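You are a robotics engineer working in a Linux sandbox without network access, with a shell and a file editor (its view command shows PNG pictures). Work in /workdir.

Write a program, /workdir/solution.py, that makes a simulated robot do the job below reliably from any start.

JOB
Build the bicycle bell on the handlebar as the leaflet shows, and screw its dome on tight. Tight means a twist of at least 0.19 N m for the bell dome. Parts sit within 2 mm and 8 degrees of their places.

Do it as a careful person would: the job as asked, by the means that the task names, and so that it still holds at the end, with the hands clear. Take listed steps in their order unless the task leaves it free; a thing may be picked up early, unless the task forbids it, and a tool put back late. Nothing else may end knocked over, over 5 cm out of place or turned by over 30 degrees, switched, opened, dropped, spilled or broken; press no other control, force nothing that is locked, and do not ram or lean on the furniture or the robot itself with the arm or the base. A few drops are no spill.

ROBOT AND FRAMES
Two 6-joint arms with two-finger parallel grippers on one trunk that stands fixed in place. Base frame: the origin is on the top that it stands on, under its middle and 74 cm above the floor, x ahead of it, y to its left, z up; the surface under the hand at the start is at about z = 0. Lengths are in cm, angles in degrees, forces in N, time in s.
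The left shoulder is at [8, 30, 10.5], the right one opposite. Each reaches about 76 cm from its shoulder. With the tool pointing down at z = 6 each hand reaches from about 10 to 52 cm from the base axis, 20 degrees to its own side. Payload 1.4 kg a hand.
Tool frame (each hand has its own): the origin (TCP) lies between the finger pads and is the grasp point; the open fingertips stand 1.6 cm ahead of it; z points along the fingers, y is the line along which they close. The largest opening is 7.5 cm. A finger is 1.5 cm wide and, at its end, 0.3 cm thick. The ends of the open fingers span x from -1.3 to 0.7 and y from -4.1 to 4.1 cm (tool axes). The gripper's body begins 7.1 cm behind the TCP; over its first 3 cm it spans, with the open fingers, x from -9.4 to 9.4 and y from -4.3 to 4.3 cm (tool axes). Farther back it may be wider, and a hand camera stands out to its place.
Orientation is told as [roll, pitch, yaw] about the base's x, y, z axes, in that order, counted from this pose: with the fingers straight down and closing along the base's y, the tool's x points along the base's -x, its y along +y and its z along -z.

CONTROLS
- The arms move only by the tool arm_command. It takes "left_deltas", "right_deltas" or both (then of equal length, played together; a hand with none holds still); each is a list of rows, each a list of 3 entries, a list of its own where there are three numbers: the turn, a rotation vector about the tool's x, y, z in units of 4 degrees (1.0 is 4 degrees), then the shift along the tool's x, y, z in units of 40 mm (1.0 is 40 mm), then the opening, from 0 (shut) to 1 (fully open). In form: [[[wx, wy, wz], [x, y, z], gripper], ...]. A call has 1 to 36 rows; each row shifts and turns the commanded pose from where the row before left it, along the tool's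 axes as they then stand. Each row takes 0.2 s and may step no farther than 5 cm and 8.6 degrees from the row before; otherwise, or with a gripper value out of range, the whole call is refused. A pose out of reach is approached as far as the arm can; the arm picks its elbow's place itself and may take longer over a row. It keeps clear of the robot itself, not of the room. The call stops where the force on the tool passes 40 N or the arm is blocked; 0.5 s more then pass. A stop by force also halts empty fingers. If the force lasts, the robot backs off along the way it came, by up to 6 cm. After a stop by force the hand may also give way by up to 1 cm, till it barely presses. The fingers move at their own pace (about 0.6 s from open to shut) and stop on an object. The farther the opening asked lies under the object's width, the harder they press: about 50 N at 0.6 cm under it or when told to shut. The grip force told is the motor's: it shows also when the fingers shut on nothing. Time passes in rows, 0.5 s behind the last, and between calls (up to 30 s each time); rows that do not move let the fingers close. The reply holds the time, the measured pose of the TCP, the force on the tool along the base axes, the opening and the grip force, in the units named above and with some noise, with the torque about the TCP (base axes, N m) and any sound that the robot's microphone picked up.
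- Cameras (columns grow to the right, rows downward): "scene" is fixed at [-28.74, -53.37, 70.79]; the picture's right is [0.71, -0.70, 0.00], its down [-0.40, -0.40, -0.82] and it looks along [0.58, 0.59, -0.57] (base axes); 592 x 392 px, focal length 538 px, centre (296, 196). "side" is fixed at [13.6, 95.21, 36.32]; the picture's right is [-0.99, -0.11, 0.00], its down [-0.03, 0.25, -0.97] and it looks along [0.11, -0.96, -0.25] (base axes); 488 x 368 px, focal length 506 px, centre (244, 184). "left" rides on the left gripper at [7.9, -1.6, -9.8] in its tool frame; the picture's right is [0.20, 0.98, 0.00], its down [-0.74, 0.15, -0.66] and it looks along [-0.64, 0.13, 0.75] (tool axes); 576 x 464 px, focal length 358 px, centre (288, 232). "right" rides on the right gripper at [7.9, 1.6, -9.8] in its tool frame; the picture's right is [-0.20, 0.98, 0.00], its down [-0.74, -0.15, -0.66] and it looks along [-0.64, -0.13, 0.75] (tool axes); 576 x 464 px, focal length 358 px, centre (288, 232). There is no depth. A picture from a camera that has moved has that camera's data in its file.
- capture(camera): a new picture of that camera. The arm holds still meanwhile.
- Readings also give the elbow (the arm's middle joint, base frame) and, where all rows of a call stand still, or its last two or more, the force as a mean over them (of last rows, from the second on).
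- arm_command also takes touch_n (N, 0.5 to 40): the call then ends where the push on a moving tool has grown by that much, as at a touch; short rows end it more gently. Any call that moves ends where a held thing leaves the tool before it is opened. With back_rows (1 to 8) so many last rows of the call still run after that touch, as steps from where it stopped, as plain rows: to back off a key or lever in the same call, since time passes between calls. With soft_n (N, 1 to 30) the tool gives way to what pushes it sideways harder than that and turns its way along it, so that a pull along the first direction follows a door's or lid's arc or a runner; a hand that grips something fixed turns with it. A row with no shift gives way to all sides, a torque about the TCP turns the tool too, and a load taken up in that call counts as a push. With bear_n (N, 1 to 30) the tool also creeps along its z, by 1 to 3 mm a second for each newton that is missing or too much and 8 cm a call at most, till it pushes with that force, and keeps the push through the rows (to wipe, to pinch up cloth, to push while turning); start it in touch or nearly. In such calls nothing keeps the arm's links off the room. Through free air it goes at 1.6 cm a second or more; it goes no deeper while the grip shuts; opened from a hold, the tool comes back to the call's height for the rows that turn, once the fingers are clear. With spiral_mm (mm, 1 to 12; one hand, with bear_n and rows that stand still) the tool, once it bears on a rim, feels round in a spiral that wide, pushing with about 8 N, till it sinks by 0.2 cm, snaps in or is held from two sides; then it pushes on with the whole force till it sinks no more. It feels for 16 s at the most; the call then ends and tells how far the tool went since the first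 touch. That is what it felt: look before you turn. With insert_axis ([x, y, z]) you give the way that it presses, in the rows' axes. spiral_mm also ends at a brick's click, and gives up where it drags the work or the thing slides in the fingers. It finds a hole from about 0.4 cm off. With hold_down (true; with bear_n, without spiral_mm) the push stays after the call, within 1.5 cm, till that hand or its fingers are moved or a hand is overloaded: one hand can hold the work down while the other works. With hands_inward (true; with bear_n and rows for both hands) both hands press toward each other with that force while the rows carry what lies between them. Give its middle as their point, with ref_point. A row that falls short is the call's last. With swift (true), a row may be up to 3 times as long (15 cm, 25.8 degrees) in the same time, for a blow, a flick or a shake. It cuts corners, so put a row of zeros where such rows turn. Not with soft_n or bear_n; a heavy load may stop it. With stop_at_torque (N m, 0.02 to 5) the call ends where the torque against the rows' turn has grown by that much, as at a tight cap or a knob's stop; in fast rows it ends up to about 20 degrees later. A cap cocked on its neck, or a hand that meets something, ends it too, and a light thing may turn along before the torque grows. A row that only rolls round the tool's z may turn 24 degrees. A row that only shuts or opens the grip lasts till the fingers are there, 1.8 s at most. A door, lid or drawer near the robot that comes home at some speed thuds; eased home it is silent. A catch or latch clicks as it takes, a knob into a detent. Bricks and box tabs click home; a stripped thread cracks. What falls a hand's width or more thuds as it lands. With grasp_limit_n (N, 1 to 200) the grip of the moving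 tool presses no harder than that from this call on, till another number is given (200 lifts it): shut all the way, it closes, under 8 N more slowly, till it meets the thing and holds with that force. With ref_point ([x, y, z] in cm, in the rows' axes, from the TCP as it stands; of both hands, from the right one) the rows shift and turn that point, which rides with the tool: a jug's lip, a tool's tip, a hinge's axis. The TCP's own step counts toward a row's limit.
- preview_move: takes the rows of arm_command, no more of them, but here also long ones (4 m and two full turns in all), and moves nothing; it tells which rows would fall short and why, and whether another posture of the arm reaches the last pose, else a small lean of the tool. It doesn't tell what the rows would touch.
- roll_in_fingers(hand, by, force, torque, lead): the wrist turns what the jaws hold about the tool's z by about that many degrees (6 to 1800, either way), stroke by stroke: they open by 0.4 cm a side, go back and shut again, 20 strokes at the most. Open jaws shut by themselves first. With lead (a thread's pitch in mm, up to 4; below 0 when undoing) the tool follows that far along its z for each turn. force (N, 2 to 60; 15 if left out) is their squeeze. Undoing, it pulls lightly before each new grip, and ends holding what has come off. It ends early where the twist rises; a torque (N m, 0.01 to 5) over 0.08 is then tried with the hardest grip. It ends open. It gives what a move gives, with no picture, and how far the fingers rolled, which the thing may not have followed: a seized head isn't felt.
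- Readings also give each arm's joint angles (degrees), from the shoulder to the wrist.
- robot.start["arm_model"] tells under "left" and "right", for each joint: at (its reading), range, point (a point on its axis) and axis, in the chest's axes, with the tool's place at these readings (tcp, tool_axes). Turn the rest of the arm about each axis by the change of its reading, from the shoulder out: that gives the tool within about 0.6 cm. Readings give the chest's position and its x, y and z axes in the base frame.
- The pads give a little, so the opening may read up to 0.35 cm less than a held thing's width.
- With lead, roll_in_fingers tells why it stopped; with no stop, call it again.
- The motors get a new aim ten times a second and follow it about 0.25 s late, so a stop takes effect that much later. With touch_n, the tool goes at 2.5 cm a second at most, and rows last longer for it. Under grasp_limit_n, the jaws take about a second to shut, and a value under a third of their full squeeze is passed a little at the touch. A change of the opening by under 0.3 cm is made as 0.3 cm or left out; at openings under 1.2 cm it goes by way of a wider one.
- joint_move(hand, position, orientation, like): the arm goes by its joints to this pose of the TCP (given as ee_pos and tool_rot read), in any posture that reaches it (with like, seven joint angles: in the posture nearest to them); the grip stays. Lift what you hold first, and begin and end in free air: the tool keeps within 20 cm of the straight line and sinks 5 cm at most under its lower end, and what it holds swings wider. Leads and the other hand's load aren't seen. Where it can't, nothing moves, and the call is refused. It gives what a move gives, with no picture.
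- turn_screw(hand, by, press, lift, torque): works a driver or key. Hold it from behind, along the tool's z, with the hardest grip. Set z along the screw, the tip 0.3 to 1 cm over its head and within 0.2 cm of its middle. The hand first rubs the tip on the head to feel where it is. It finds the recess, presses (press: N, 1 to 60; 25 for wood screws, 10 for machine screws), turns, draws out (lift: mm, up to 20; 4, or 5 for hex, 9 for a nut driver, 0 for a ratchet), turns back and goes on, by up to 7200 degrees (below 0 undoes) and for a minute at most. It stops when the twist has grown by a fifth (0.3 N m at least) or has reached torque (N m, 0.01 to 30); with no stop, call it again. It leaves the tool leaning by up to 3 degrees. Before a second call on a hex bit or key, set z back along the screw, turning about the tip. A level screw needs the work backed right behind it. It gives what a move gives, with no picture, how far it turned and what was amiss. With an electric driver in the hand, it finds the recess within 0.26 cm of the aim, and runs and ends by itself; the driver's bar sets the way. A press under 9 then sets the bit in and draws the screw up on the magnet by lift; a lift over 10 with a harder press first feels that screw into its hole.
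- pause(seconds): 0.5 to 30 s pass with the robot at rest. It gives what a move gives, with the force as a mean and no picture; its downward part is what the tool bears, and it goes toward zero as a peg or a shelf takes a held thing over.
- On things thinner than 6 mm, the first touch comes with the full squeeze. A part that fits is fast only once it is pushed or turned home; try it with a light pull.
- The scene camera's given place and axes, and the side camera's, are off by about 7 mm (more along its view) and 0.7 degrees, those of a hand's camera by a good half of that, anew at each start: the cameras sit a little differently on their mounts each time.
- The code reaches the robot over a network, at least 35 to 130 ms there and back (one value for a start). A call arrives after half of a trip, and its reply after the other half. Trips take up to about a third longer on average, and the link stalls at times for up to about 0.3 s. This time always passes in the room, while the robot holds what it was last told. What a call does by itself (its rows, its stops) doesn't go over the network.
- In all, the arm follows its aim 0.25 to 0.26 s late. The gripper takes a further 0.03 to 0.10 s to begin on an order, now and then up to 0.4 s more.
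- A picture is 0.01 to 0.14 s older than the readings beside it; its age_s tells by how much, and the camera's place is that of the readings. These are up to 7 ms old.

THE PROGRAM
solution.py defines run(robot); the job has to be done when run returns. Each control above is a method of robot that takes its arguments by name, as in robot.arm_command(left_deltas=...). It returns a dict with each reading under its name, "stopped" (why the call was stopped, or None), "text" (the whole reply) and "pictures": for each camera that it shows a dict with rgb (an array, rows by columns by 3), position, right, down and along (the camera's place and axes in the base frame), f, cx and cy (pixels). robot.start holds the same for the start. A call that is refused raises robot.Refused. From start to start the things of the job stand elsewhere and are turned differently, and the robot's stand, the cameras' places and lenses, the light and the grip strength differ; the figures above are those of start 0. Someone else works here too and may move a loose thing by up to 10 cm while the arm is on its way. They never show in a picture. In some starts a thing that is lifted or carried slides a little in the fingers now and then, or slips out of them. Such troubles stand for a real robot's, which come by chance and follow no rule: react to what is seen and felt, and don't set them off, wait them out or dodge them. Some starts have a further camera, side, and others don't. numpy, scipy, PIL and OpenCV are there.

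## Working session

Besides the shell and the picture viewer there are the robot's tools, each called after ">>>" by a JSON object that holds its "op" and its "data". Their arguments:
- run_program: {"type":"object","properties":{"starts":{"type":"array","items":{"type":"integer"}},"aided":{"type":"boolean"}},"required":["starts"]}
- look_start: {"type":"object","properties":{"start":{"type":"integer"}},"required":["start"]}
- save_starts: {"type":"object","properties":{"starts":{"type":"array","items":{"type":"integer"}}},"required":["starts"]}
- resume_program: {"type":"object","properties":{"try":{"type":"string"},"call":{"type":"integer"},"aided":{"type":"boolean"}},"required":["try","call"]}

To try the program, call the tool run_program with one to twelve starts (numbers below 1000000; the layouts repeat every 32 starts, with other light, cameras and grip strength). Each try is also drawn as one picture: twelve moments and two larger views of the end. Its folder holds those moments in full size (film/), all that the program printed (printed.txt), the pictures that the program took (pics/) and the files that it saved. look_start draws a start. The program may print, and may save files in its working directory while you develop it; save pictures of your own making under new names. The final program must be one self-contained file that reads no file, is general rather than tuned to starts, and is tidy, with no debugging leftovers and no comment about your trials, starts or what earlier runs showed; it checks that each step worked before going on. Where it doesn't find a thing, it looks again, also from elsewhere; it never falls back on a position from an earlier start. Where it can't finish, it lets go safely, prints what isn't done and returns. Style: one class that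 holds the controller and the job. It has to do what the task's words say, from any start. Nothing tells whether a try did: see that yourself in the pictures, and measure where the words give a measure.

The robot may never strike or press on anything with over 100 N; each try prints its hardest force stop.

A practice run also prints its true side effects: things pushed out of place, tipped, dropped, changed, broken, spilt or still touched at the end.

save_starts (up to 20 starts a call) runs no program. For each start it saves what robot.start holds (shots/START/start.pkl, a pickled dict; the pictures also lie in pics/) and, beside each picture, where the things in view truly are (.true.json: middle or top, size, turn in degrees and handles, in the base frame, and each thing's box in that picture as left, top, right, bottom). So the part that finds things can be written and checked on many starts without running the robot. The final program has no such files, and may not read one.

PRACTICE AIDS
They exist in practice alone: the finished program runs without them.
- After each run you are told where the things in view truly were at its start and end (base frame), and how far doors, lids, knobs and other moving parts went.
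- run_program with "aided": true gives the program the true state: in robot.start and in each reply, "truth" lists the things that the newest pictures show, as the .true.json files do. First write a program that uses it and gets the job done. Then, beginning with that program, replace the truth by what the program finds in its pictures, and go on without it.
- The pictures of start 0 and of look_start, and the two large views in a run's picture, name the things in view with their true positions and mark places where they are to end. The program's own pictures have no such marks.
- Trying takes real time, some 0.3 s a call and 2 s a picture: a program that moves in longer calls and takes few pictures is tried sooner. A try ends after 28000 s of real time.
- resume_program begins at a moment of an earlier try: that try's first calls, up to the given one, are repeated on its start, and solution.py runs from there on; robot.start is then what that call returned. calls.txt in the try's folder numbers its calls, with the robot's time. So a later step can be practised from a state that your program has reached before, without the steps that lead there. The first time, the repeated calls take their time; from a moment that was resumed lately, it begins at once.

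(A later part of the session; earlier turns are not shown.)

```bash
cd /workdir/dev; sed -n 420,860p p5_job.py
```

```text
        self.find(PARTS, unseen)
        return True

    # -- planning

    def efforts(self, hand, name, poses, slacks):
        """How awkward each grasp is on a part in each of these poses and like yaws; the more so if it was tried.

        The joints' limits, the tilt, the room beside the fingers, and the camera's sight and room count.
        """
        part, arm = PARTS[name], self.arms[hand]
        tools = (poses[:, None] @ pose(np.outer(part.alike, Z)))[:, :, None] @ part.grasps.tools
        tilt, effort = angle(tools[..., :3, 2], -Z), np.full(tools.shape[:3], np.inf)
        for width in set(part.grasps.widths):
            k = (tilt < 45) & (part.grasps.widths == width) & (norm(tools[..., :3, 3] - arm.foot, axis=-1) < 60)
            if k.any():
                hovers = shifted(tools[k], Z * HOVER), drawn(tools[k], HOVER)
                spare = inverse(arm, np.array([tools[k], *hovers]))[1].min(0)
                k[k], spare = spare > 3, spare[spare > 3] - 1.5
                places, way = poses[np.nonzero(k)[0]], np.array([tools[k], drawn(tools[k], RISE)])
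                room = np.min([hand_room(inv(places) @ way, width + SLACK, [(SHAPES[name], np.eye(4))], 1.2),
                               *[self.room(hand, way, width + slack, name, enough=1.2) for slack in slacks]], (0, 1))
                eyes = [carry(drawn(tools[k], back), arm.mount[:3, 3]) for back in (1, HOVER)]
                blind = sum(hidden(self.placed(name), eye, places[:, :3, 3] + Z * .7, .2) for eye in eyes)
                effort[k] = (2 / spare + (tilt[k] / 35) ** 2 + np.exp(np.minimum(-room / .1, 20))
                             + 4 * blind * (places[:, 2, 3] < 4))
        repeats = self.repeats(tools)
        return effort * (1 + repeats) + repeats ** 2 / 2

    def rate(self, name, poses, *slacks):
        """The same for both hands and the best of the like yaws, and the part's poses in that yaw."""
        poses = np.array(poses)
        effort = np.array([self.efforts(hand, name, poses, slacks) for hand in HANDS])
        return effort.min(2), poses[:, None] @ pose(np.multiply.outer(np.take(PARTS[name].alike, effort.argmin(2)), Z))

    def free_spots(self, name):
        """Free spots on the table: two that both hands reach, and one for each."""
        spots = np.mgrid[10:44:1.5, -40:40:1.5, 0:1].reshape(3, -1).T
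        columns = spots[:, None] + np.outer((.5, 2, 5), Z)
        free = np.minimum(clearance(columns, self.placed(name), 12), norm(spots, axis=1) - 8)
        strain = [np.maximum(np.abs(norm(spots - arm.foot, axis=1) - 32) - 7, 0) for arm in self.arms.values()]
        chosen = []
        for needed in ((1, 1), (1, 1), (1, 0), (0, 1)):
            ease = np.sqrt(free.clip(0)) - .15 * (needed @ np.array(strain)) - .005 * np.abs(spots[:, 1])
            chosen.append(spots[ease.argmax()])
            free = free * (norm(spots - chosen[-1], axis=1) > 4)
        return chosen

    def resting_place(self, hand):
        """A free spot for the held part, which lies upright there if the grasp allows."""
        arm, name = self.arms[hand], self.arms[hand].held.name
        spins = pose(np.outer(PARTS[name].alike, Z))
        lays = np.concatenate([lying(name, rest) @ spins for rest in LOOKS[name].rests])
        lay = lays[np.maximum(angle((lays @ inv(arm.held.T))[:, :3, 2], -Z), 38).argmin()]
        places = np.array([pose(Z * yaw, spot) @ lay for spot in self.free_spots(name) for yaw in range(0, 360, 15)])
        tools = places @ inv(arm.held.T)
        spare = np.minimum(inverse(arm, tools)[1], inverse(arm, shifted(tools, Z * HOVER))[1])
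        room = self.room(hand, tools, arm.held.width + RELEASE, enough=1)
        return places[(np.minimum(spare, 12) + 20 * room + np.repeat((4, 4, 0, 0), len(places) // 4)).argmax()]

    def plan(self, name):
        """The first leg of the easiest way to the seat.

        The part may be put down to be taken anew, or handed over in the air to be turned upright.
        Returns None if there is no way.
        """
        part = PARTS[name]
        stops = [self.places[name], self.places['bell'] @ part.seat]
        ratings = [self.rate(name, stops[:1], SLACK), self.rate(name, stops[1:], 0, RELEASE)]
        for detour in (False, True):
            if detour:
                stops += [pose(Z * yaw, spot) for spot in self.free_spots(name)
                          for yaw in range(0, LOOKS[name].yaws, 30)]
                ratings.append(self.rate(name, stops[2:], SLACK))
            effort, places = (np.concatenate(rated, 1) for rated in zip(*ratings))
            effort[:, 1, ~part.grasps.seats] = np.inf
            to_go = np.where(np.arange(len(stops)) == 1, 0, np.inf)
            for _ in range(3 * detour):
                to_go = np.minimum(to_go, 1 + (effort + (effort + to_go[:, None]).min(1, keepdims=True)).min((0, 2)))
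            total = effort[:, :1] + effort + to_go[:, None]
            total[:, 0] = np.inf
            if total.min() < 2.5:
                break
        for h, g in zip(*np.unravel_index(effort[:, 0].argsort(axis=None)[:40], effort[:, 0].shape)):
            if effort[h, 0, g] + 5 < total.min():
                handing = takeovers(name, part.grasps.tools[g], part.grasps.widths[g])[2]
                total[h, 0, g] = effort[h, 0, g] + 5 + 2 * np.sort(handing)[:5].mean() ** 2
        if total.min() > 40:
            self.say('no plan', total.min(), effort[:, 0].min())  # dbg
            return None
        h, stop, g = np.unravel_index(total.argmin(), total.shape)
        self.say('plan', name, HANDS[h], 'stop', stop, 'total', total.min(), 'efforts', effort[h, 0, g], effort[h, stop, g], 'pick', twist(places[h, 0, g] @ part.grasps.tools[g] @ inv(DOWN)), 'put', twist(places[h, stop, g] @ part.grasps.tools[g] @ inv(DOWN)), 'w', part.grasps.widths[g])  # dbg
        return NS(hand=HANDS[h], width=part.grasps.widths[g], grasp=part.grasps.tools[g], goal=places[h, stop, g],
                  taking=inv(stops[0]) @ places[h, 0, g] @ part.grasps.tools[g], effort=effort[h, 0, g],
                  hands_over=stop == 0, seats=stop == 1)

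    def pinches(self, name):
        """Yields rough grasps that can draw a part into the open: the effort, hand, opening, pose and shift."""
        points = carry(self.places[name], SHAPES[name].points[::10])
        middle = np.r_[(points.min(0) + points.max(0))[:2] / 2, points[:, 2].min()]
        leans = pose(np.outer(np.linspace(-38, 38, 9), Y)) @ backed(DOWN, TIP)
        leans = shifted(leans, Z * (.1 - carry(leans, hull_points(0))[..., 2:].min(1)))
        leans = np.concatenate([shifted(leans, X * ahead) for ahead in np.arange(-3, 3.1, .5)])
        things = self.placed(name)
        for frame, hand, length in product(pose(np.outer(range(0, 360, 15), Z), middle), HANDS, (-7, -4, 4, 7)):
            arm, tools, shift = self.arms[hand], frame @ leans, frame[:3, 0] * length
            x, y, z = np.moveaxis(carry(inv(tools), points), -1, 0)
            caught = ((z < TIP) & (x < .5) & (x > np.interp(z, *FINGER[:, :2].T))).mean(1)
            opening = min(2 * np.abs(y).max() + 1.5, WIDEST)
            if clearance(points + Z * .2 + np.outer(np.linspace(0, 1, 8), shift)[:, None], things).min() > 0:
                ways = shifted(tools, np.outer((0, .5, 1), shift)[:, None] + Z * .3)
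                ways = np.r_[ways, [drawn(ways[-1], back) for back in (RISE, HOVER)]]
                effort = np.where(caught > .04, .15 / (caught + 1e-3) + self.repeats(tools), np.inf)
                for step, width in ((0, 1), *product(range(len(ways)), [opening])):
                    k = effort < 60
                    effort[k] += np.exp(np.minimum(-self.room(hand, ways[step, k], width, name, enough=1) / .1, 20))
                k = effort < 60
                if k.any():
                    effort[k] += 2 / inverse(arm, ways[:, k])[1].min(0).clip(.01) + (angle(tools[k, :3, 2], -Z) / 50) ** 2
                    cramped = 6 - clearance(middle + shift + np.outer((0, 5), Z), things, 6)
                    strain = np.abs(norm(middle + shift - arm.foot) - 28) / 20
                    yield effort.min() + cramped / 2 + strain, hand, opening, tools[effort.argmin()], shift

    def meeting_efforts(self, giver, places, grasps):
        """How awkward it is to hand the held part over in these poses, to these grasps."""
        tools = {giver: places @ inv(self.arms[giver].held.T), partner(giver): places @ grasps}
        from_bell = norm(places[:, :2, 3] - self.places['bell'][:2, 3], axis=1)
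        effort = places[:, 2, 3] / 8 + 2 * ramp(from_bell, 9, 3)
        for hand, T in tools.items():
            effort[(T[:, 2, 2] > .2) | (angle(T[:, :3, 2], places[:, :3, 3] - self.arms[hand].foot) > 110)] = np.inf
        for (hand, T), back in product(tools.items(), (0, APART)):
            free = effort < 1e4
            effort[free] += np.exp((6 - inverse(self.arms[hand], backed(T[free], back))[1]) / 6)
        for (hand, T), back in product(tools.items(), (0, APART)):
            free = effort < 1e4
            room = hand_room(backed(T[free], back), 4, [(self.fixtures, np.eye(4)), *self.placed()])
            effort[free] += np.exp(np.minimum((1.5 - room) / .5, 20))
        return effort

    def meeting(self, giver):
        """Where the other hand can take the held part over: its pose in the air, the grasp and the width."""
        held, dice = self.arms[giver].held, np.random.default_rng(0)
        grasps, widths, handing = takeovers(held.name, inv(held.T), held.width)
        giving, points = [(finger_shape(held.width), inv(held.T))], SHAPES[held.name].points[::20]
        handing += [3 * hidden(giving, eye[:3, 3], points, 0).mean() for eye in grasps @ self.arms[partner(giver)].mount]
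        k = dice.choice(np.flatnonzero(handing < handing.min() + .7), 20000)
        places = pose(Rotation.from_quat(dice.normal(size=(len(k), 4))).as_rotvec(degrees=True),
                      dice.uniform((14, -20, 5), (42, 20, 24), (len(k), 3)))
        for spread in (3, 2, 1, 0):
            effort = handing[k] + self.meeting_efforts(giver, places, grasps[k])
            best = np.repeat(effort.argsort()[:20], 40)
            k, places = k[best], nudged(places[best], spread * dice.normal(0, (5, 5, 5, 1, 1, 1), (len(best), 6)))
        self.say('meeting', effort.min(), handing[k[0]], places[0, :3, 3], *[(T[:3, 2].round(1), T[:3, 0].round(1)) for T in (places[0] @ inv(held.T), places[0] @ grasps[k[0]])], widths[k[0]])  # dbg
        if effort.min() > 100:
            raise Trouble(f'the {held.name} cannot be handed over')
        return places[0], grasps[k[0]], widths[k[0]]

    # -- handling

    def correct(self, pic, seen, known):
        """Takes the difference between where a thing is seen and where it is for the hand's error in this posture."""
        arm = self.arms[pic.hand]
        arm.drift = known @ inv(seen) @ arm.drift
        self.repose(pic)

    def anchor(self, name, pic, spread):
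        """Corrects the hand's place by the bell or the board, if the picture shows enough of it for so great a change."""
        held, known = self.arms[pic.hand].held, self.places[name]
        screens = self.placed('bell', 'board', 'leaflet') + ([(SHAPES[held.name], pic.tool @ held.T)] if held else [])
        found = locate(SHAPES[name], known, pic, spread, screens)
        self.say('anchor', name, found.match, found.share, gap(found.T, known))  # dbg
        enough = .06 if self.is_on_pin('dome') else .15
        if found.match > LOOKS[name].match * np.clip(norm((found.T - known)[:3, 3]), .35, 1) and found.share > enough:
            self.correct(pic, found.T, known)
            return True

    def view_near(self, hand, place):
        """Takes a picture, and corrects the hand's place by the board and the bell where they are near a place."""
        pic, spread = self.look(hand), [.05, .05, .7, .5, .5, .1]
        for name in ('board', 'bell'):
            known = self.places.get(name)
            if known is not None and clearance(place[None, :3, 3], [(SHAPES[name], known)], 6) < 6:
                if not self.anchor(name, pic, spread) and name == 'board':  # it may have been moved
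                    del self.places[name]
                    self.spot(name, pic)
                    self.places.setdefault(name, known)
        return pic

    def check_hold(self, pic):
        """Measures how the part sits in the fingers, and tells whether it is to be seen there.

        How deep it sits is known better by touch than by a picture.
        """
        held, axes = self.arms[pic.hand].held, pic.tool[:3, :3]
        body, before, screens = in_hand(SHAPES[held.name]), pic.tool @ held.T, self.placed('leaflet', 'board')
        is_dome, loose = held.name == 'dome', [3, 8, 5, .3, .04, .015]
        tight = [.1, .3, .1, .1, .03, .01] if is_dome else [.5, 1, 2, .1, .03, .01]
        found = measure(body, pic, before, tight, loose, screens, axes)
        if is_dome:  # it is held deep enough to slide down without falling
            slid = max((measure(body, pic, shifted(before, -Z * drop), tight, loose, screens, axes)
                        for drop in (.2, .4, .6, .8, 1)), key=lambda found: found.match)
            found = slid if slid.match > found.match + .12 * (self.width(pic.hand) > held.width - .1) else found
        self.say('hold', held.name, found.note[:2], gap(inv(pic.tool) @ found.T, held.T), self.robot.true(held.name, found.T, pic))  # dbg
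        if found.match < .6 * due_match(held.name, before):
            tip = carry(pic.tool, Z * TIP)
            starts = [pose(axis * turn, tip) @ shifted(before, -tip)
                      for axis in (axes[:, 1], before[:3, 2]) for turn in range(-48, 49, 12)]
            moved = max((fit(body, slide(body, T, pic, 20, screens)[1], pic, [3, 10, 10, .5, .05, .04], WIDE[2:],
                             screens, T, axes) for T in starts), key=lambda found: found.match)
            self.say('moved?', moved.match, gap(inv(pic.tool) @ moved.T, held.T))  # dbg
            found = moved if moved.match > found.match + .12 else found
        self.robot.show(pic, [(held.name, found.T), ('bell', self.places['bell'])], 'hold')  # dbg
        held.T = inv(pic.tool) @ found.T
        return found.match > .4 * due_match(held.name, before)

    def drag(self, name, bearable):
        """Pinches a part anyhow and draws it along the table into the open; False if the effort isn't bearable.

        If a last look shows the part at another place than was thought, the hand only draws back.
        """
        effort, hand, opening, tool, shift = min(self.pinches(name), key=lambda way: way[0], default=[np.inf] * 5)
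        self.say('drag', name, effort, bearable, hand, opening, shift, twist(tool @ inv(DOWN)) if effort < 99 else '')  # dbg
        if effort > bearable:
            return False
        before, outside = self.places[name], shifted(tool, shift + Z * .3)
        way = [drawn(outside, HOVER), drawn(outside, RISE), outside, shifted(tool, unit(shift) * 3.5 + Z * .3)]
        self.tried.append(tool)
        self.arms[hand].opening = opening
        self.go(hand, way[0])
        self.view_near(hand, tool)
        self.follow(hand, through([self.tool(hand), *way[1:]], .7))
        self.spot(name, self.view_near(hand, tool))
        is_there = norm((self.places[name] - before)[:2, 3]) < .7
        if is_there:
            tool = shifted(tool, (self.places[name] - before)[:3, 3] * [1, 1, 0])
            self.move(hand, shifted(tool, Z * .3), .5)
            self.lower(hand, tool, .6)
            self.robot.capture(camera=hand)  # dbg
            self.grip(hand, 0, grasp_limit_n=7)
            self.say('dragging', self.width(hand), gap(tool, self.tool(hand)))  # dbg
            self.places[name] = shifted(self.places[name], shift)
            self.move(hand, shifted(self.tool(hand), shift + Z * .2), .5)
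            self.grip(hand, opening)
        self.follow(hand, through([self.tool(hand), *way[2::-1]], .7))
        if is_there:
            self.find_again(name)
        return True

    def close_in(self, name):
        """Brings an open hand over a part, following it if it isn't where it was. Returns the leg of its way."""
        for looks in range(6):
            leg, before = self.plan(name), self.places[name]
            effort = leg.effort * (not self.over_bell(before)) if leg else 120
            if effort > 4 and not looks:
                self.find_again(name)
                continue
            if effort > 4 and self.drag(name, effort / 2):
                continue
            if not leg:
                raise Trouble(f'the {name} lies out of reach')
            self.tried.append(before @ leg.taking)
            self.arms[leg.hand].opening = opening = min(leg.width + SLACK, WIDEST)
            self.go(leg.hand, drawn(before @ leg.taking, HOVER))
            pic = self.view_near(leg.hand, before)
            found = measure(SHAPES[name], pic, before, [1, 1, 10, 1, 1, .1], [8, 8, 10, 1, 1, .4],
                            self.placed(name, 'board'))
            self.say('hover', name, found.note, found.share, gap(found.T, before))  # dbg
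            self.robot.show(pic, [(name, found.T)], 'hover')  # dbg
            others = [rest for rest in LOOKS[name].rests if angle(lying(name, rest)[2, :3], found.T[2, :3]) > 20]
            if self.spot(name, pic, others if found.match > .8 * LOOKS[name].match else None, merit(found) + .03):
                continue
            if found.match < .6 * due_match(name, before):
                raise Trouble(f'the {name} is no longer where it was')
            self.places[name] = place = self.grounded(name, found.T)
            self.correct(pic, pose(shift=found.T[:3, 3]), pose(shift=place[:3, 3]))
            room, planned = self.room(leg.hand, np.array([place, before]) @ leg.taking, opening, name)
            miss = gap(place, before)
            if norm(miss[:3]) < 10 and norm(miss[3:]) < 1.5 and room > min(planned, 0) - .1:
                return leg
        raise Trouble(f'the {name} could not be measured')

    def feel_height(self, hand, tool):
        """Learns the hand's true height by touching the nearest flat and free spot with the open fingertips.

        A large error is believed only when a touch at another spot bears it out.
        """
        arm, width, errors = self.arms[hand], self.width(hand), []
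        lowest, hover = min(carry(tool, hull_points(width)), key=lambda point: point[2]), drawn(tool, HOVER)
        asides = np.mgrid[-5:5.1:.5, -5:5.1:.5, 0:1].reshape(3, -1).T
        shifts = np.concatenate([asides + Z * (level - lowest[2]) for level in (0, BOARD_TOP)])
        ground = [(self.fixtures, np.eye(4)), *self.placed('bell', 'leaflet', *PARTS)]
        shifts = shifts[(clearance((lowest + shifts - Z * .5)[:, None], ground) < -.45) & (shifts[:, 2] > -2.5)
                        & (inverse(arm, shifted(hover, shifts * [1, 1, 0]))[1] > 2)
                        & (self.room(hand, shifted(tool, shifts + Z * .5), width, enough=1.2) > .2)]
        while len(shifts) and len(errors) < 3:
            shift = min(shifts, key=norm)
            way = [hover, *shifted(np.array([hover, drawn(tool, CLOSE)]), shift * [1, 1, 0]),
                   drawn(shifted(tool, shift), RISE)]
            is_free = self.room(hand, through(way, .5), width, enough=1.2).min() > .2
            shifts = shifts[norm(shifts - shift, axis=1) > 2.5 * is_free]
            if is_free:
                self.follow(hand, through(way[:3], .7))
                self.settle(hand, way[2], .12, 3)
                self.move(hand, way[3], .4)
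                error = -self.lower(hand, shifted(tool, shift), .9)
                self.say('touch', shift, error, 'drift', twist(arm.drift))  # dbg
                is_right = abs(error) < .4 or abs(error) < .8 and any(abs(error - other) < .15 for other in errors)
                arm.drift = shifted(arm.drift, Z * error * is_right)
                if norm(shift[:2]) or not is_right:
                    self.follow(hand, through([self.tool(hand), *way[::-1]], .8))
                if is_right:
                    return
                errors.append(error)
        self.say('no touch')  # dbg

    def pinch(self, hand, width):
        """Shuts the fingers, and tells whether they have met something of this width."""
        self.grip(hand, max(width - .9, 0), grasp_limit_n=200)
        self.say('grip', self.width(hand), self.reading[hand + '_finger_force'])  # dbg
        return abs(self.width(hand) + .15 - width) < .3

    def take(self, name, leg):
        """Comes down round a part and shuts the fingers on it."""
        hand, tool = leg.hand, self.places[name] @ leg.taking
        self.move(hand, shifted(tool, Z * .6))
        if norm(gap(tool, self.tool(hand))[3:5]) > .6:
            raise Trouble(f'the hand does not get to the {name}')
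        if self.lower(hand, tool) > (.55 if self.over_bell(tool) and not self.is_on_pin(name) else .3):
            raise Trouble(f'a finger has come down on something by the {name}')
        if not self.pinch(hand, leg.width):
            raise Trouble(f'the fingers missed the {name}')
        off = twist(inv(self.tool(hand)) @ tool) * [0, 1, 0, 1, 0, 1]
        self.say('off', off)  # dbg
        self.arms[hand].held = NS(name=name, width=self.width(hand), T=pose(off[:3], off[3:]) @ inv(leg.grasp))
        del self.places[name]

    def pick(self, name):
        """Takes a part up, and returns the leg of its way that the grasp is meant for."""
        leg = self.close_in(name)
        hand, before = leg.hand, self.places[name]
        self.feel_height(hand, before @ leg.taking)
        self.move(hand, drawn(before @ leg.taking, CLOSE), .5)
        pic = self.look(hand)
        found = measure(in_hand(SHAPES[name]), pic, before, [.5, .5, 5, .5, .5, .01], [8, 8, 5, .5, .5, .02],
                        self.placed(name, 'board'))
        self.say('close', name, found.note[:2], found.share, gap(found.T, before))  # dbg
        self.robot.show(pic, [(name, found.T)], 'close'); self.say('true', self.robot.true(name, found.T, pic))  # dbg
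        if found.match < .7 * due_match(name, before):
            raise Trouble(f'the {name} is not between the fingers')
        self.places[name] = found.T
        self.take(name, leg)
        self.draw_back(hand)
        return leg

    def over_bell(self, T):
        return norm((T - self.places['bell'])[:2, 3]) < 5 and T[2, 3] > TABLE_TO_FLOOR - 1

    def find_again(self, name):
        """Looks for a part anew, first where it was last known to be. At worst, the best glimpse is followed up."""
        bell, self.glimpses = self.places['bell'], []
        self.last_known[name] = self.places.pop(name, self.last_known[name])
        if not self.over_bell(self.last_known[name]):
            self.find([name], .02 + self.near(self.last_known[name], 7))
        if name not in self.places:
            self.places[name] = bell @ PARTS[name].seat
            try:
                is_found = any(self.inspect(name, pic) or self.spot(name, pic) or self.spot_astray(name, pic)
                               for pic in self.views_of(name))
            except Trouble:
                is_found = False
            if not is_found:
                del self.places[name]
                self.find([name], .02 + self.near(bell, 7))
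        if name not in self.places:
            if max(map(merit, self.glimpses), default=0) < .6 * LOOKS[name].match:
                raise Failure(f'the {name} is nowhere to be seen')
            self.places[name] = self.grounded(name, max(self.glimpses, key=merit).T)
            self.say('glimpse', name, max(map(merit, self.glimpses)), twist(self.places[name]))  # dbg

    def let_go(self, hand):
        """Opens the fingers as far as there is room for, so that they don't drag the part along, and draws back."""
        arm, tool = self.arms[hand], self.tool(hand)
        openings = self.width(hand) + .15 + np.linspace(RELEASE, 3 * RELEASE, 5)
        room = np.minimum.accumulate([self.room(hand, tool, opening, enough=1) for opening in openings])
        self.places[arm.held.name], arm.held = tool @ arm.held.T, None
        self.grip(hand, openings[room > np.clip(room[0], .08, .15) - .01].max(initial=openings[0]))
        self.say('release', arm.opening - openings[0], room)  # dbg
        self.draw_back(hand)

    def put_down(self, hand, place):
        """Lays the held part at this place on the table."""
        held = self.arms[hand].held
        goal = place @ inv(held.T)
        self.go(hand, shifted(goal, Z * HOVER))
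        self.check_hold(self.look(hand))
        if self.can_hold(hand, place):
            goal = place @ inv(held.T)
        goal = shifted(goal, -Z * carry(goal @ held.T, SHAPES[held.name].corners)[:, 2].min())
        self.move(hand, shifted(goal, Z * .8))
        self.lower(hand, goal, 1.)
        self.let_go(hand)
        self.places[held.name] = self.grounded(held.name, self.places[held.name])

    def view_partner(self, hand):
        """Corrects the hand's place by a picture of the other hand and of the part that it holds."""
        pic, other = self.look(hand), partner(hand)
        held, tool = self.arms[other].held, self.tool(other)
        body, fingers = in_hand(SHAPES[held.name]), finger_shape(self.width(other), inv(held.T))
        both, place = shape(body, fingers), tool @ held.T
        starts = [place, slide(both, place, pic, 36)[1], slide(body, place, pic, 36, [(fingers, place)])[1]]
        found = max((fit(both, T, pic, [1, 1, 1, .4, .4, .4], reaches, (), place)
                     for T in starts for reaches in (NARROW, WIDE)), key=lambda found: found.match)
        self.say('partner', found.match, found.share, gap(found.T, place))  # dbg
        if found.match > .25:
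            self.correct(pic, found.T, place)
        found = measure(body, pic, place, [1, 1, 1, .05, .05, .05], [3, 3, 3, .2, .2, .2], [(fingers, place)])
        self.say('offered', found.note[:2], found.share, gap(found.T, place))  # dbg
        self.robot.show(pic, [(held.name, found.T), (fingers, place)], 'offered')  # dbg
        if found.match > .7 * LOOKS[held.name].match:
            self.correct(pic, found.T, place)

    def hand_over(self, giver):
        """Passes the held part to the other hand, which lays it down upright."""
        taker, held = partner(giver), self.arms[giver].held
        self.check_hold(self.look(giver))
        place, grasp, width = self.meeting(giver)
        self.go(giver, place @ inv(held.T))
        self.check_hold(self.look(giver))
        place = self.tool(giver) @ held.T
        self.arms[taker].opening = min(width + SLACK, WIDEST)
        self.travel(taker, backed(place @ grasp, APART))
        for back in (HOVER, 1.8):
            self.settle(taker, backed(place @ grasp, back), .1, 2)
            self.view_partner(taker)
        self.robot.snapshot(self)  # dbg
        for back in (0, -.3):
            self.settle(taker, backed(place @ grasp, back), .1, 3)
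            self.robot.capture(camera=taker)  # dbg
            if self.pinch(taker, width):
                break
            self.grip(taker, width + SLACK)
```

```bash
cd /workdir/dev; sed -n 860,1260p p5_job.py
```

```text
            self.grip(taker, width + SLACK)
        else:
            raise Trouble(f'the other hand missed the {held.name}')
        taken = NS(name=held.name, width=self.width(taker), T=inv(self.tool(taker)) @ self.tool(giver) @ held.T)
        self.arms[taker].held, self.arms[giver].held = taken, None
        self.grip(giver, held.width + .15 + RELEASE)
        self.move(giver, backed(self.tool(giver), APART), .7)
        if not self.holds(taker):
            raise Trouble(f'the {held.name} fell as it was handed over')
        self.put_down(taker, self.resting_place(taker))

    def miss(self, hand, goal):
        """The step that takes the held part to a pose on the bell, in the bell's frame."""
        return gap(goal, inv(self.places['bell']) @ self.tool(hand) @ self.arms[hand].held.T)

    def view_bell(self, hand):
        """Corrects the hand's place by a picture of the bell, and the hold on a part with it."""
        pic, held = self.look(hand), self.arms[hand].held
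        hides_depth = held and held.name == 'dome' and -self.miss(hand, np.eye(4))[5] < POST_TOP - .3
        if not self.anchor('bell', pic, [.1, .1, .5, .3, .3, .005] if hides_depth else ADRIFT):
            raise Trouble('the base of the bell is not to be seen')
        if held and not self.check_hold(pic):
            raise Trouble(f'the {held.name} is not to be seen in the fingers')
        return pic

    def line_up(self, hand, seat, height, within):
        """Brings the held part over its seat by sight, its underside at this height over the bell's floor."""
        held, over = self.arms[hand].held, shifted(seat, Z * (height - seat[2, 3]))
        for _ in range(4):
            if not self.can_hold(hand, self.places['bell'] @ seat):
                raise Trouble(f'the {held.name} has turned too far in the fingers')
            self.settle(hand, self.places['bell'] @ over @ inv(held.T), within * .7)
            self.view_bell(hand)
            miss = self.miss(hand, over)
            self.say('line up', height, miss)  # dbg
            if norm(miss[3:5]) < within and norm(miss[:3]) < 2:
                return
        if norm(miss[3:5]) > within + .25 or norm(miss[:3]) > 5:
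            raise Trouble(f'the {held.name} could not be lined up')

    def on_pin(self, hand, seat):
        """Tells whether the held part has gone onto its pin.

        If it stands on the pin's top instead, its height there tells how far off its distance from the camera is.
        """
        pic, held = self.view_bell(hand), self.arms[hand].held
        miss, length = self.miss(hand, seat), PARTS[held.name].entry - seat[2, 3]
        sunk = length + miss[5]
        self.say('home?', miss)  # dbg
        if sunk > min(length / 2, .42):
            return miss[5] < .4 and norm(miss[3:5]) < .35
        ray = (pic.tool @ held.T - pic.T)[:3, 3]
        held.T = inv(pic.tool) @ shifted(pic.tool @ held.T, ray * np.clip(sunk, -.5, .5) / ray[2])
        return False

    def come_over(self, hand, seat):
        """Brings the held part down beside the post, till it is just over its pin."""
        held, bell = self.arms[hand].held, self.places['bell']
        wide = shifted(seat, .4 * unit(seat[:3, 3] * [1, 1, 0]))
        self.go(hand, bell @ shifted(wide, Z * HOVER) @ inv(held.T))
        self.line_up(hand, wide, POST_TOP + .6, .2)
        self.move(hand, bell @ shifted(wide, Z * (PARTS[held.name].entry + .6 - seat[2, 3])) @ inv(held.T), .5)

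    def come_down(self, hand, seat):
        """Lines the held part up with its pin and lowers it till it bears. Returns its height over the seat."""
        held = self.arms[hand].held
        self.line_up(hand, seat, PARTS[held.name].entry + .45, .07)
        self.robot.snapshot(self)  # dbg
        return self.lower(hand, self.places['bell'] @ seat @ inv(held.T), .5)

    def inspect(self, name, pic, *absent):
        """Measures how a part sits on its pin. Returns its turn and its height from the seat, or None if unseen."""
        part, screens = PARTS[name], self.placed(name, *absent)
        if name == 'dome' and any(self.inspect(under, pic, name) for under in ('bridge', 'striker')):
            return None
        seats = self.places['bell'] @ part.seat @ pose(np.outer(part.alike, Z))
        seat = seats[norm(gap(seats, self.places[name])[:, :3], axis=1).argmin()]
        yaws = range(-80, 81, 20) if name in TURNING else (0,)
        starts = [shifted(seat, Z * height) @ pose(Z * yaw)
                  for height in np.arange(0, part.entry - part.seat[2, 3], .4) for yaw in yaws]
        found = max((fit(in_hand(SHAPES[name]), T, pic, [2, 2, 10, .02, .02, .15], WIDE[1:], screens) for T in starts),
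                    key=lambda found: found.match * min(found.share, .2))
        off = gap(found.T, seat)
        self.say('inspect', name, found.match, found.share, off)  # dbg
        self.robot.show(pic, [(name, found.T), ('bell', self.places['bell'])], 'seated')  # dbg
        is_possible = norm(off[3:5]) < .2 and (name == 'dome' or off[5] > -.25) and (name in TURNING or abs(off[2]) < 4)
        if found.match > part.match and found.share > .15 and is_possible:
            self.places[name] = nudged(seat, off * [0, 0, name in TURNING, 0, 0, off[5] > .15])
            return NS(seat=seat, turn=off[2] * (name in TURNING), height=off[5])

    def views_of(self, name):
        """Yields pictures of a part on the bell: from where the hand is, then from the places that show it best."""
        pic, place, views = self.look(self.active), self.places[name], []
        if self.anchor('bell', pic, ADRIFT):
            yield pic
        for hand, arm in self.arms.items():
            tools = pose(np.outer(range(0, 360, 30), Z), place[:3, 3] * [1, 1, 0] + Z * 14) @ DOWN
            for tool in tools[(inverse(arm, tools)[1] > 3) & (self.room(hand, tools, WIDEST) > 1)]:
                arm.lens.T = tool @ arm.mount
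                share = edges(SHAPES[name], place, arm.lens, [(OPEN_HAND, tool), *self.placed(name)]).share
                views.append(NS(hand=hand, tool=tool, share=share))
        for _ in range(3):
            view = max(views, key=lambda view: view.share / (1 + self.repeats(view.tool)))
            self.tried.append(view.tool)
            self.arms[view.hand].opening = WIDEST
            self.go(view.hand, view.tool)
            yield self.view_bell(view.hand)

    def take_seated(self, name, hand, taking, width):
        """Takes hold of a part that is on its pin."""
        tool = self.places[name] @ taking
        self.tried.append(tool)
        self.doubt_parts()
        self.arms[hand].opening = width + NEAR
        self.go(hand, drawn(tool, HOVER))
        for distance in (HOVER, 1.5):
            self.settle(hand, drawn(tool, distance), .08)
            self.view_bell(hand)
        self.take(name, NS(hand=hand, taking=taking, grasp=taking, width=width))

    def grasp_seated(self, name, goal):
        """Takes hold of a part on its pin in such a way that it can be moved to the goal. Returns the hand."""
        part, here = PARTS[name], self.places[name]
        effort = np.array([self.efforts(hand, name, np.array([here, goal]), (0, NEAR)).max(0) for hand in HANDS])
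        h, spin, g = np.unravel_index((effort + 1.5 * ~part.grasps.seats).argmin(), effort.shape)
        self.say('grasp seated', name, HANDS[h], effort.min(), part.grasps.widths[g])  # dbg
        if effort.min() > 30:
            raise Trouble(f'there is no room to take hold of the {name}')
        self.take_seated(name, HANDS[h], pose(Z * part.alike[spin]) @ part.grasps.tools[g], part.grasps.widths[g])
        return HANDS[h]

    def reseat(self, name, seat, anew):
        """Turns a part that is on its pin to its place and lets it down, or else puts it on anew."""
        here = self.places[name]
        hand = self.grasp_seated(name, seat)
        if anew:
            self.move(hand, shifted(self.tool(hand), Z * HOVER), .7)
            return self.fit_on(hand, seat)
        held, level = self.arms[hand].held, shifted(seat, Z * (here - seat)[2, 3])
        try:
            self.follow(hand, between(here, level, 1., 3.) @ inv(held.T))
            self.lower(hand, seat @ inv(held.T))
        finally:
            self.let_go(hand)

    def set_right(self, name):
        """Makes sure that a part sits down on its seat and points the right way."""
        was_high, is_topmost = False, name == self.assembled()[-1]
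        for _ in range(5):
            found = next(filter(None, (self.inspect(name, pic) for pic in self.views_of(name))), None)
            if not found:
                raise Trouble(f'the {name} is not on its pin')
            is_high = found.height > .17 and is_topmost
            if abs(found.turn) < (3.5 if is_topmost else 4.5) and not is_high:
                return
            self.reseat(name, found.seat, is_high and was_high)
            was_high = is_high and not was_high
        raise Trouble(f'the {name} does not stay in its place')

    def fit_on(self, hand, place):
        """Puts the held part on its pin and leaves it there."""
        held, seat = self.arms[hand].held, inv(self.places['bell']) @ place
        self.doubt_parts()
        self.come_over(hand, seat)
        for aside in (0, 0, .1, -.1, 0, .17, -.17):  # along the tool's x, of which its camera tells least
            self.come_down(hand, shifted(seat, aside * (seat @ inv(held.T))[:3, 0] * [1, 1, 0]))
            if self.on_pin(hand, seat):
                return self.let_go(hand)
            rise = self.miss(hand, seat)[5] + PARTS[held.name].entry + .75 - seat[2, 3]
            self.move(hand, shifted(self.tool(hand), Z * rise), .5)
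        raise Trouble(f'the {held.name} would not go on')

    # -- screwing

    def stroke(self, hand, from_above=False):
        """The hand's poses on the dome, clockwise, over the longest arc that it can turn.

        If it is to come from above, the arc begins where the arm reaches high enough for that.
        """
        arm, dome = self.arms[hand], PARTS['dome']
        tools = self.places['bell'] @ pose(np.outer(range(360, -360, -7), Z)) @ dome.seat @ dome.grasps.tools[0]
        low, lifted, high = (inverse(arm, shifted(tools, Z * height))[1] for height in (0, LIFT, HOVER))
        free = (np.minimum(low, lifted) > 4) & (self.room(hand, tools, 2 * DOME_RADIUS + NEAR, *PARTS) > 0)
        k = max(np.split(np.arange(len(tools)), np.flatnonzero(~free)), key=len)[1:]
        return tools[k[from_above * np.r_[np.minimum(high[k], 4), -90].argmax():]]

    def round_post(self, hand, turns):
        """The tool's poses when it is turned clockwise about the post by these angles."""
        bell = self.places['bell']
        return bell @ pose(np.outer(turns, -Z)) @ inv(bell) @ self.tool(hand)

    def is_fast(self, hand):
        """Tries with a light pull whether the held part is fast."""
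        low, pulled = self.tool(hand)[2, 3], 0
        for _ in range(14):
            self.move(hand, shifted(self.tool(hand), Z * .25))
            if self.tool(hand)[2, 3] > low + .4:
                return False
            pulled += .25 * (self.reading[hand + '_force'][2] < 0)
            if self.reading[hand + '_force'][2] < -5:
                break
        self.say('fast', pulled, self.tool(hand)[2, 3] - low, self.reading[hand + '_force'][2])  # dbg
        self.move(hand, shifted(self.tool(hand), -Z * pulled))
        return True

    def start_thread(self, hand, stroke):
        """Turns the dome a little while pressing it on the post, and makes sure that the thread has taken."""
        self.stay(hand, 2, bear_n=7)
        self.follow(hand, self.round_post(hand, 7 * np.arange(1, min(len(stroke), 15))), bear_n=7, stop_at_torque=.3)
        self.say('start', self.miss(hand, PARTS['dome'].seat)[3:], self.reading[hand + '_force'], self.reading[hand + '_wrist_torque'])  # dbg
        if not self.is_fast(hand):
            raise Trouble('the thread of the dome has not taken')

    def grip_anew(self, hand, stroke):
        """Opens the fingers, turns back, and grips the dome again."""
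        self.grip(hand, 2 * DOME_RADIUS + NEAR)
        back = shifted(stroke[self.along(hand, stroke)::-1], Z * LIFT)
        self.follow(hand, np.r_[between(self.tool(hand), back[0], .5), back])
        self.settle(hand, stroke[0], .1, 3)
        self.say('regrip', gap(stroke[0], self.tool(hand)))  # dbg
        self.grip(hand, 0, grasp_limit_n=25)
        if abs(self.width(hand) + .15 - 2 * DOME_RADIUS) > .4:
            raise Trouble('the fingers missed the dome')

    def tighten(self, hand):
        """Turns on in small steps till the twist is well over what is asked."""
        twists = [0]
        while len(twists) < 30 and np.mean(twists[-2:]) < 2 * TIGHT:
            self.follow(hand, self.round_post(hand, [1.5] * 4))
            twists.append(self.reading[hand + '_wrist_torque'][2])
        self.say('twists', np.array(twists))  # dbg
        return np.mean(twists[-2:]) >= 2 * TIGHT

    def set_dome_on(self, hand):
        """Sets the held dome on the post, and starts its thread."""
        stroke = self.stroke(hand, True)
        if len(stroke) < 5:
            raise Trouble(f'the {hand} hand cannot turn the dome')
        seat = inv(self.places['bell']) @ stroke[0] @ inv(PARTS['dome'].grasps.tools[0])
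        self.doubt_parts()
        self.come_over(hand, seat)
        if self.come_down(hand, seat) > .6:
            raise Trouble('the dome rests on something')
        self.start_thread(hand, stroke)

    def retake_dome(self):
        """Takes hold of the dome on the post, and makes sure that its thread has taken. Returns the hand."""
        hand = max(HANDS, key=lambda hand: len(self.stroke(hand, True)))
        stroke = self.stroke(hand, True)
        self.take_seated('dome', hand, inv(self.places['dome']) @ stroke[0], 2 * DOME_RADIUS)
        self.start_thread(hand, stroke)
        return hand

    def screw_tight(self, hand):
        """Screws the started dome down, stroke by stroke, and leaves it."""
        self.arms[hand].held, self.places['dome'] = None, self.places['bell'] @ PARTS['dome'].seat
        self.robot.snapshot(self)  # dbg
        stroke = self.stroke(hand)
        turned = 7 * self.along(hand, stroke)
        while turned < 6 * 360:
            self.grip_anew(hand, stroke)
            stopped = self.follow(hand, stroke[1:], stop_at_torque=.18)
            turned += 7 * max(self.along(hand, stroke), 4)
            self.say('stroke', turned, self.reading[hand + '_force'], self.reading[hand + '_wrist_torque'])  # dbg
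            if stopped:
                self.grip_anew(hand, stroke)
                if self.tighten(hand):
                    self.checked = set(PARTS) - {'lever'}
                    self.grip(hand, 2 * DOME_RADIUS + NEAR)
                    return self.draw_back(hand)
        raise Trouble('the dome does not get tight')

    # -- the job

    def is_on_pin(self, name):
        if name not in self.places:
            return False
        off = gap(self.places[name], self.places['bell'] @ PARTS[name].seat)
        return norm(off[3:5]) < .2 and abs(off[5]) < PARTS[name].entry and self.places[name][2, 2] > .95

    def assembled(self):
        """The parts that are on their pins, up to the first one that isn't."""
        return list(takewhile(self.is_on_pin, PARTS))

    def doubt_parts(self):
        """Has the parts on the bell checked again, as far as a tight dome doesn't shut them in."""
        self.checked -= {'lever'} if 'dome' in self.checked else set(PARTS)

    def check(self, name):
        if name != 'dome':
            self.set_right(name)
            self.checked |= {name, 'gear'} if name == 'bridge' else {name}  # the bridge keeps the gear on its pin
        else:
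            self.screw_tight(self.retake_dome())

    def take_off(self, name):
        """Lays a part on the table that lies astray on the bell, or is in the way of an earlier one."""
        if 'dome' in self.checked:
            raise Failure('the lever is not to be seen in its place under the dome')
        self.doubt_parts()
        if self.is_on_pin(name):
            hand = self.grasp_seated(name, self.places[name])
            self.move(hand, shifted(self.tool(hand), Z * HOVER), .7)
        else:
            hand = self.pick(name).hand
        self.put_down(hand, self.resting_place(hand))

    def advance(self, name):
        """Takes a part one leg nearer to its seat."""
        leg = self.pick(name)
        if leg.hands_over:
            self.hand_over(leg.hand)
        elif not leg.seats:
            self.put_down(leg.hand, leg.goal)
        elif name != 'dome':
            self.fit_on(leg.hand, leg.goal)
        else:
            self.set_dome_on(leg.hand)
            self.screw_tight(leg.hand)

    def proceed(self):
        """Does what is due next, and tells whether the job is done."""
        self.robot.snapshot(self)  # dbg
        for name in PARTS:
            if name not in self.places:
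                self.find_again(name)
        on = self.assembled()
        missing = list(PARTS)[len(on):]
        due = ([(self.take_off, name) for name in missing[::-1] if self.over_bell(self.places[name])]
               + [(self.check, name) for name in on[::-1] if name not in self.checked]
               + [(self.advance, name) for name in missing])
        for step, name in due[:1]:
            self.say('==', step.__name__, name)  # dbg
            try:
                step(name)
            except Trouble:
                self.last_known[name] = self.places.pop(name, self.tool(self.active))
                self.doubt_parts()
                raise
        return not due

    def free_hands(self):
        """Draws the hands out of the work, and lays down what one of them still holds."""
        for hand, arm in sorted(self.arms.items(), key=lambda item: bool(item[1].held)):
            is_stuck = self.reading[hand + '_force'][2] < -12
            if is_stuck or not self.holds(hand):
                arm.held = None
            if not arm.parked:
                if not arm.held:
                    self.grip(hand, self.width(hand) + .15 + RELEASE)
                if self.arms[partner(hand)].held:
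                    self.move(hand, backed(self.tool(hand), HOVER), .7)
                elif self.tool(hand)[2, 3] < 12:
                    self.draw_back(hand)
            if arm.held:
                self.put_down(hand, self.resting_place(hand))

    def persist(self, step, tries):
        """Repeats a step till it tells that it is through. A trouble costs three tries, and the hands are freed."""
        trouble = None
        while tries > 0:
            try:
                if trouble:
                    self.free_hands()
                if step():
                    return
                trouble, tries = None, tries - 1
            except Trouble as caught:
                self.say('TROUBLE', caught)  # dbg
                trouble, tries = caught, tries - 3
        raise Failure(trouble or 'the parts do not stay in their places')

    def withdraw(self):
        self.free_hands()
        for hand in sorted(HANDS, key=lambda hand: hand != self.active):
            self.park(hand)
        return True

    def build(self):
        try:
            if not self.places:  # dbg
                for hand in HANDS:  # dedent
                    self.move(hand, shifted(self.tool(hand), [-10, 0, 3]), 3)  # dedent
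                self.persist(self.survey, 9)  # dedent
            self.persist(self.proceed, 100)
        except (Failure, Trouble) as failure:
            undone = [f'{"check" if name in self.assembled() else "fit"} the {name}'
                      for name in PARTS if name not in self.checked]
            print(f'Stopped: {failure}. Still to do: {", ".join(undone)}.')
        try:
            self.persist(self.withdraw, 9)
        except Failure as failure:
            print(f'The hands are not clear: {failure}.')


def run(robot):
    robot = __import__('logged').Logged(robot, globals())  # dbg
    try:  # dbg
        BellBuilder(robot).build()  # dedent
    finally: robot.save()  # dbg
```

```bash
cd /workdir/dev; cat p4_arm.py
```

```text
# ----------------------------------------------------------------------------------------------- arms

HANDS = ('left', 'right')
JOINTS = [0, 1, 3, 4, 5, 6]  # the readings list a third joint that this arm doesn't have
DOWN = pose([0, 180, 0])  # the tool pointing down, closing along y
TIP = 1.6  # from the TCP to the fingertips
WIDEST = 7.5
RISE = .8  # how far a hand goes straight up from a grasp before it draws back along its fingers


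def read_tool(reading, hand):
    turn = Rotation.from_euler('xyz', reading[hand + '_tool_rot'], degrees=True).as_rotvec(degrees=True)
    return pose(turn, reading[hand + '_ee_pos']) @ DOWN


def partner(hand):
    return HANDS[hand == 'left']


def arm_model(start, hand):
    told = start['arm_model'][hand]
    chest = pose(shift=start['chest position'])
    chest[:3, :3] = np.transpose(start['chest axes'])
    home = pose(Rotation.from_matrix(np.transpose(told['tool_axes'])).as_rotvec(degrees=True), told['tcp'])
    points, lens = carry(chest, np.array(told['point'])[JOINTS]), picture(start['pictures'][hand])
    return NS(at=np.array(told['at'])[JOINTS], limits=np.array(told['range'])[JOINTS], home=chest @ home,
              points=points, axes=unit(np.array(told['axis'])[JOINTS] @ chest[:3, :3].T), foot=points[0] * [1, 1, 0],
              offsets=np.zeros(6), drift=np.eye(4), lens=lens, tinge=tinge_of(start['pictures'][hand]),
              mount=inv(read_tool(start, hand)) @ lens.T, opening=WIDEST, held=None, parked=False)


def forward(arm, q):
    """The tool's pose at these joint angles, how a degree of each joint nudges it, and the joints' places."""
    T, axes, points = np.eye(4), [], []
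    for i, (axis, point) in enumerate(zip(arm.axes, arm.points)):
        T = T @ pose(shift=point) @ pose(np.multiply.outer(q[..., i] - arm.at[i], axis)) @ pose(shift=-point)
        axes.append(T[..., :3, :3] @ axis)
        points.append(carry(T, point))
    T, axes = T @ arm.home, np.stack(axes, -1)
    levers = T[..., :3, 3:] - np.stack(points, -1)
    return T, np.concatenate([axes, np.radians(np.cross(axes, levers, axis=-2))], -2), points


def fold_room(arm, T, shoulder, elbow):
    """How far the hand and its camera, taken as two balls, keep from the arm's own base and upper arm."""
    spine = [(shoulder - Z * drop, 0) for drop in (2, 5, 8)]
    spine += [(shoulder + share * (elbow - shoulder), 1.8) for share in (.15, .3, .45, .6, .75)]
    balls = (carry(T, [-3.4, 0, -5.9]), 12.4), (carry(T, arm.mount[:3, 3] - 2 * Z), 8.6)
    return np.min([norm(middle - point, axis=-1) - radius + slimmer
                   for (middle, radius), (point, slimmer) in product(balls, spine)], 0)


def inverse(arm, T):
    """Joint angles for these tool poses, elbow up, and how many degrees the arm has to spare there."""
    q = np.tile(arm.at, T.shape[:-2] + (1,))
    bearing = heading(carry(T, [-4.4, 0, -12]) - arm.foot)
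    q[..., 0] = bearing * arm.axes[0, 2]
    q[..., 5] = wrap(heading(T[..., :3, 1]) - 90 - bearing) * np.sign(arm.axes[5, 2])
    scale = np.array([.3, .3, .3, 1, 1, 1])
    for _ in range(12):
        reached, J, points = forward(arm, q)
        miss, J = gap(T, reached) * scale, J * scale[:, None]
        Jt = np.swapaxes(J, -1, -2)
        step = np.linalg.solve(Jt @ J + 1e-4 * np.eye(6), Jt @ miss[..., None])[..., 0]
        q = q + step / np.maximum(np.abs(step).max(-1, keepdims=True) / 30, 1)
    q[..., 5] = wrap(q[..., 5])
    read = q - arm.offsets
    spare = np.minimum(read - arm.limits[:, 0], arm.limits[:, 1] - read).min(-1)
    spare = np.minimum(spare, 4 * fold_room(arm, T, *points[1:3]))
    return q, np.where(norm(miss, axis=-1) < .02, spare, -90)


def between(a, b, step, turn=7.):
    """Poses on the straight way from a to b, without a."""
    way = gap(b, a)
    count = int(np.ceil(max(norm(way[3:]) / step, norm(way[:3]) / turn, 1e-6)))
    return nudged(a, np.outer(np.arange(1, count + 1) / count, way))


def through(poses, step):
    """The same for a way through several poses."""
    return np.concatenate([between(a, b, step) for a, b in zip(poses, poses[1:])])


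def backed(tool, distance):
    return tool @ pose(shift=-Z * distance)


def drawn(tool, distance):
    """The tool on its way back from a grasp."""
    return shifted(backed(tool, max(distance - RISE, 0)), Z * min(distance, RISE))


def hull_points(opening):
    """Points on the skin of the hand with its camera, in the tool frame."""
    fingers = []
    for z in np.r_[TIP:-2:-.3, -2:-7.2:-.85]:
        far, thick = (np.interp(z, FINGER[:, 0], column) for column in FINGER[:, 1:].T)
        pad = opening / 2 + .047 * (TIP - z)
        for share in np.linspace(0, 1, 3 + int(-far / .4) if z > -2 else 4):
            x, back = far + share * (.57 - far), pad + thick * share + min(thick, .45) * (1 - share)
            fingers += [(x, side * y, z) for side in (1, -1) for y in (pad, back)]
    body = [*product((-9.4, -6, -2.5, 1), (-4.6, 0, 4.6), (-7.1, -10)), *product((6.5, 9.4), (-3, 3), (-8.8, -12)),
            *[(x, y, z) for z in (-14, -19, -24) for x, y in arc(5, count=8, at=(-4.4, 0))]]
    return np.array(fingers + body)


def clearance(points, placed, enough=3., margin=0.):
    """How far each stack of points keeps from the placed shapes, beyond its margins; more than enough isn't told."""
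    least = np.full(points.shape[:-1], float(enough))
    for body, T in placed:
        local = carry(inv(T), points)
        for solid in body.solids:
            near = ((local > solid.corners.min(0) - enough) & (local < solid.corners.max(0) + enough)).all(-1)
            least[near] = np.minimum(least[near], (local[near] @ solid.normals.T - solid.offsets).max(-1))
    return (least - margin).min(-1)


def hand_room(tools, opening, placed, enough=3.):
    """How far a hand in these poses keeps from the placed shapes, beyond a margin that grows from the fingertips."""
    points, flat = hull_points(opening), tools.reshape(-1, 4, 4)
    margins = np.interp(TIP - points[:, 2], (0, 1, 3, 8), (0, .2, .25, .7))
    batches = np.array_split(flat, len(flat) // 100 + 1)
    room = [clearance(carry(batch, points), placed, enough, margins) for batch in batches]
    return np.concatenate(room).reshape(tools.shape[:-2])


def whole_hand(tool, opening):
    """A hand with its wrist and camera, as placed shapes."""
    wrist = shape(prism(oblong(10.4, 5.6), -13, -6.5, 'plain', step=9), disc(6.5, -30, -13, 'plain', (-4.4, 0), step=9))
    return [(finger_shape(opening), tool), (wrist, tool)]


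# ---------------------------------------------------------------------------------------------- parts

def grasps(name, *kinds):
    """The ways to hold a part: the tool's poses in its frame, the widths, and whether it can be seated so.

    Each kind tells the width, the point that is pinched, how far the fingertips pass it, and the yaws and tilts.
    """
    found = []
    for kind, (width, point, depth, yaws, tilts) in enumerate(kinds):
        tools = np.array([pose(Z * yaw, point) @ pose(Y * tilt) @ DOWN @ pose(shift=[-.06, 0, depth - TIP])
                          for yaw, tilt in product(yaws, tilts)])
        free = clearance(carry(tools, hull_points(width + .3)), [(SHAPES[name], np.eye(4))]) > 0
        found += [(T, width, kind) for T in tools[free]]
    tools, widths, kind = map(np.array, zip(*found))
    return NS(tools=tools, widths=widths, seats=kind == 0)


def takeovers(name, giving, width):
    """The grasps by which a second hand can take a part that is held so, their widths, and how awkward they are."""
    part = PARTS[name]
    steep = angle(part.grasps.tools[:, :3, 2], -Z) < 17
    tools = pose(np.outer(part.alike, Z))[:, None] @ backed(part.grasps.tools[steep], -.15)
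    tools, widths = tools.reshape(-1, 4, 4), np.tile(part.grasps.widths[steep], len(part.alike))
    giver, room = whole_hand(giving, width + RELEASE), np.zeros(len(tools))
    for taken in set(widths):
        room[widths == taken] = np.min([hand_room(backed(tools[widths == taken], back), taken + SLACK, giver, 1.2)
                                        for back in (-.3, 2)], 0)
    return tools, widths, np.exp(np.minimum((.15 - room) / .25, 20))


SLACK, NEAR, RELEASE = 1., .75, .45  # how much wider than a part the fingers open: to take it, on the bell, to leave it
STEEP, ROUND = range(-16, 17, 4), range(-180, 180, 10)
ANY_YAW, BOTH_WAYS = range(0, 360, 15), (0, 180)
TURNING = ('lever', 'striker')  # these spin on their pins, and have to point a certain way

# The parts in the leaflet's order: the seat on the bell, the height at which the part meets its pin,
# how well its edges have to match there, the yaws that make no difference, and the grasps.
PARTS = {
    'lever': NS(
        seat=pose(Z * (PIN_LINE + 180), [*LEVER_PIN, 0]), entry=PIN_TOP, match=.3, alike=(0,), grasps=grasps(
            'lever', (.89, (0, 0, .62), .24, ANY_YAW, STEEP[::2]), (1.68, (2.57, -.18, .7), .3, (-4, 176), ROUND),
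            *[(.59, (2.57, y - .18, .85), .15, (86, 266), ROUND) for y in (-.5, .5)])),
    'gear': NS(
        seat=pose(shift=[*GEAR_PIN, 0]), entry=PIN_TOP, match=.45, alike=ANY_YAW, grasps=grasps(
            'gear', (1.86, (0, 0, .65), .35, (0,), STEEP), (1.86, (0, 0, .62), .2, (0,), ROUND),
            (.78, (0, 0, .2), .15, (0,), ROUND))),
    'bridge': NS(
        seat=pose(Z * PIN_LINE, [*(LEVER_PIN + GEAR_PIN) / 2, .8]), entry=PIN_TOP, match=.42, alike=BOTH_WAYS,
        grasps=grasps('bridge', (3.52, (0, 0, .3), .2, (90,), STEEP), (3.52, (0, 0, .21), .15, (90,), ROUND),
                      (.92, (0, 0, .3), .2, (0,), STEEP), (.92, (1.1, 0, .21), .15, BOTH_WAYS, ROUND))),
    'striker': NS(
        seat=pose(Z * 90, [0, 0, .4]), entry=POST_TOP, match=.42, alike=BOTH_WAYS, grasps=grasps(
            'striker', (4.29, (0, 0, 1.29), .55, (90,), STEEP), (4.29, (0, 0, 1.25), .25, (90,), ROUND),
            (1.16, (0, 0, 1.06), .3, (0,), ROUND), (1.25, (1.52, 0, 1.2), .3, (-25, 0, 25, 155, 180, 205), ROUND),
            (.78, (0, 0, .15), .25, range(0, 180, 45), ROUND))),
    'dome': NS(
        seat=pose(shift=[0, 0, .8]), entry=1.25, match=.2, alike=ANY_YAW, grasps=grasps(
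            'dome', (2 * DOME_RADIUS, (0, 0, .9), .5, (0,), (0,)), (2 * DOME_RADIUS, (0, 0, .5), .3, (0,), ROUND))),
}
```

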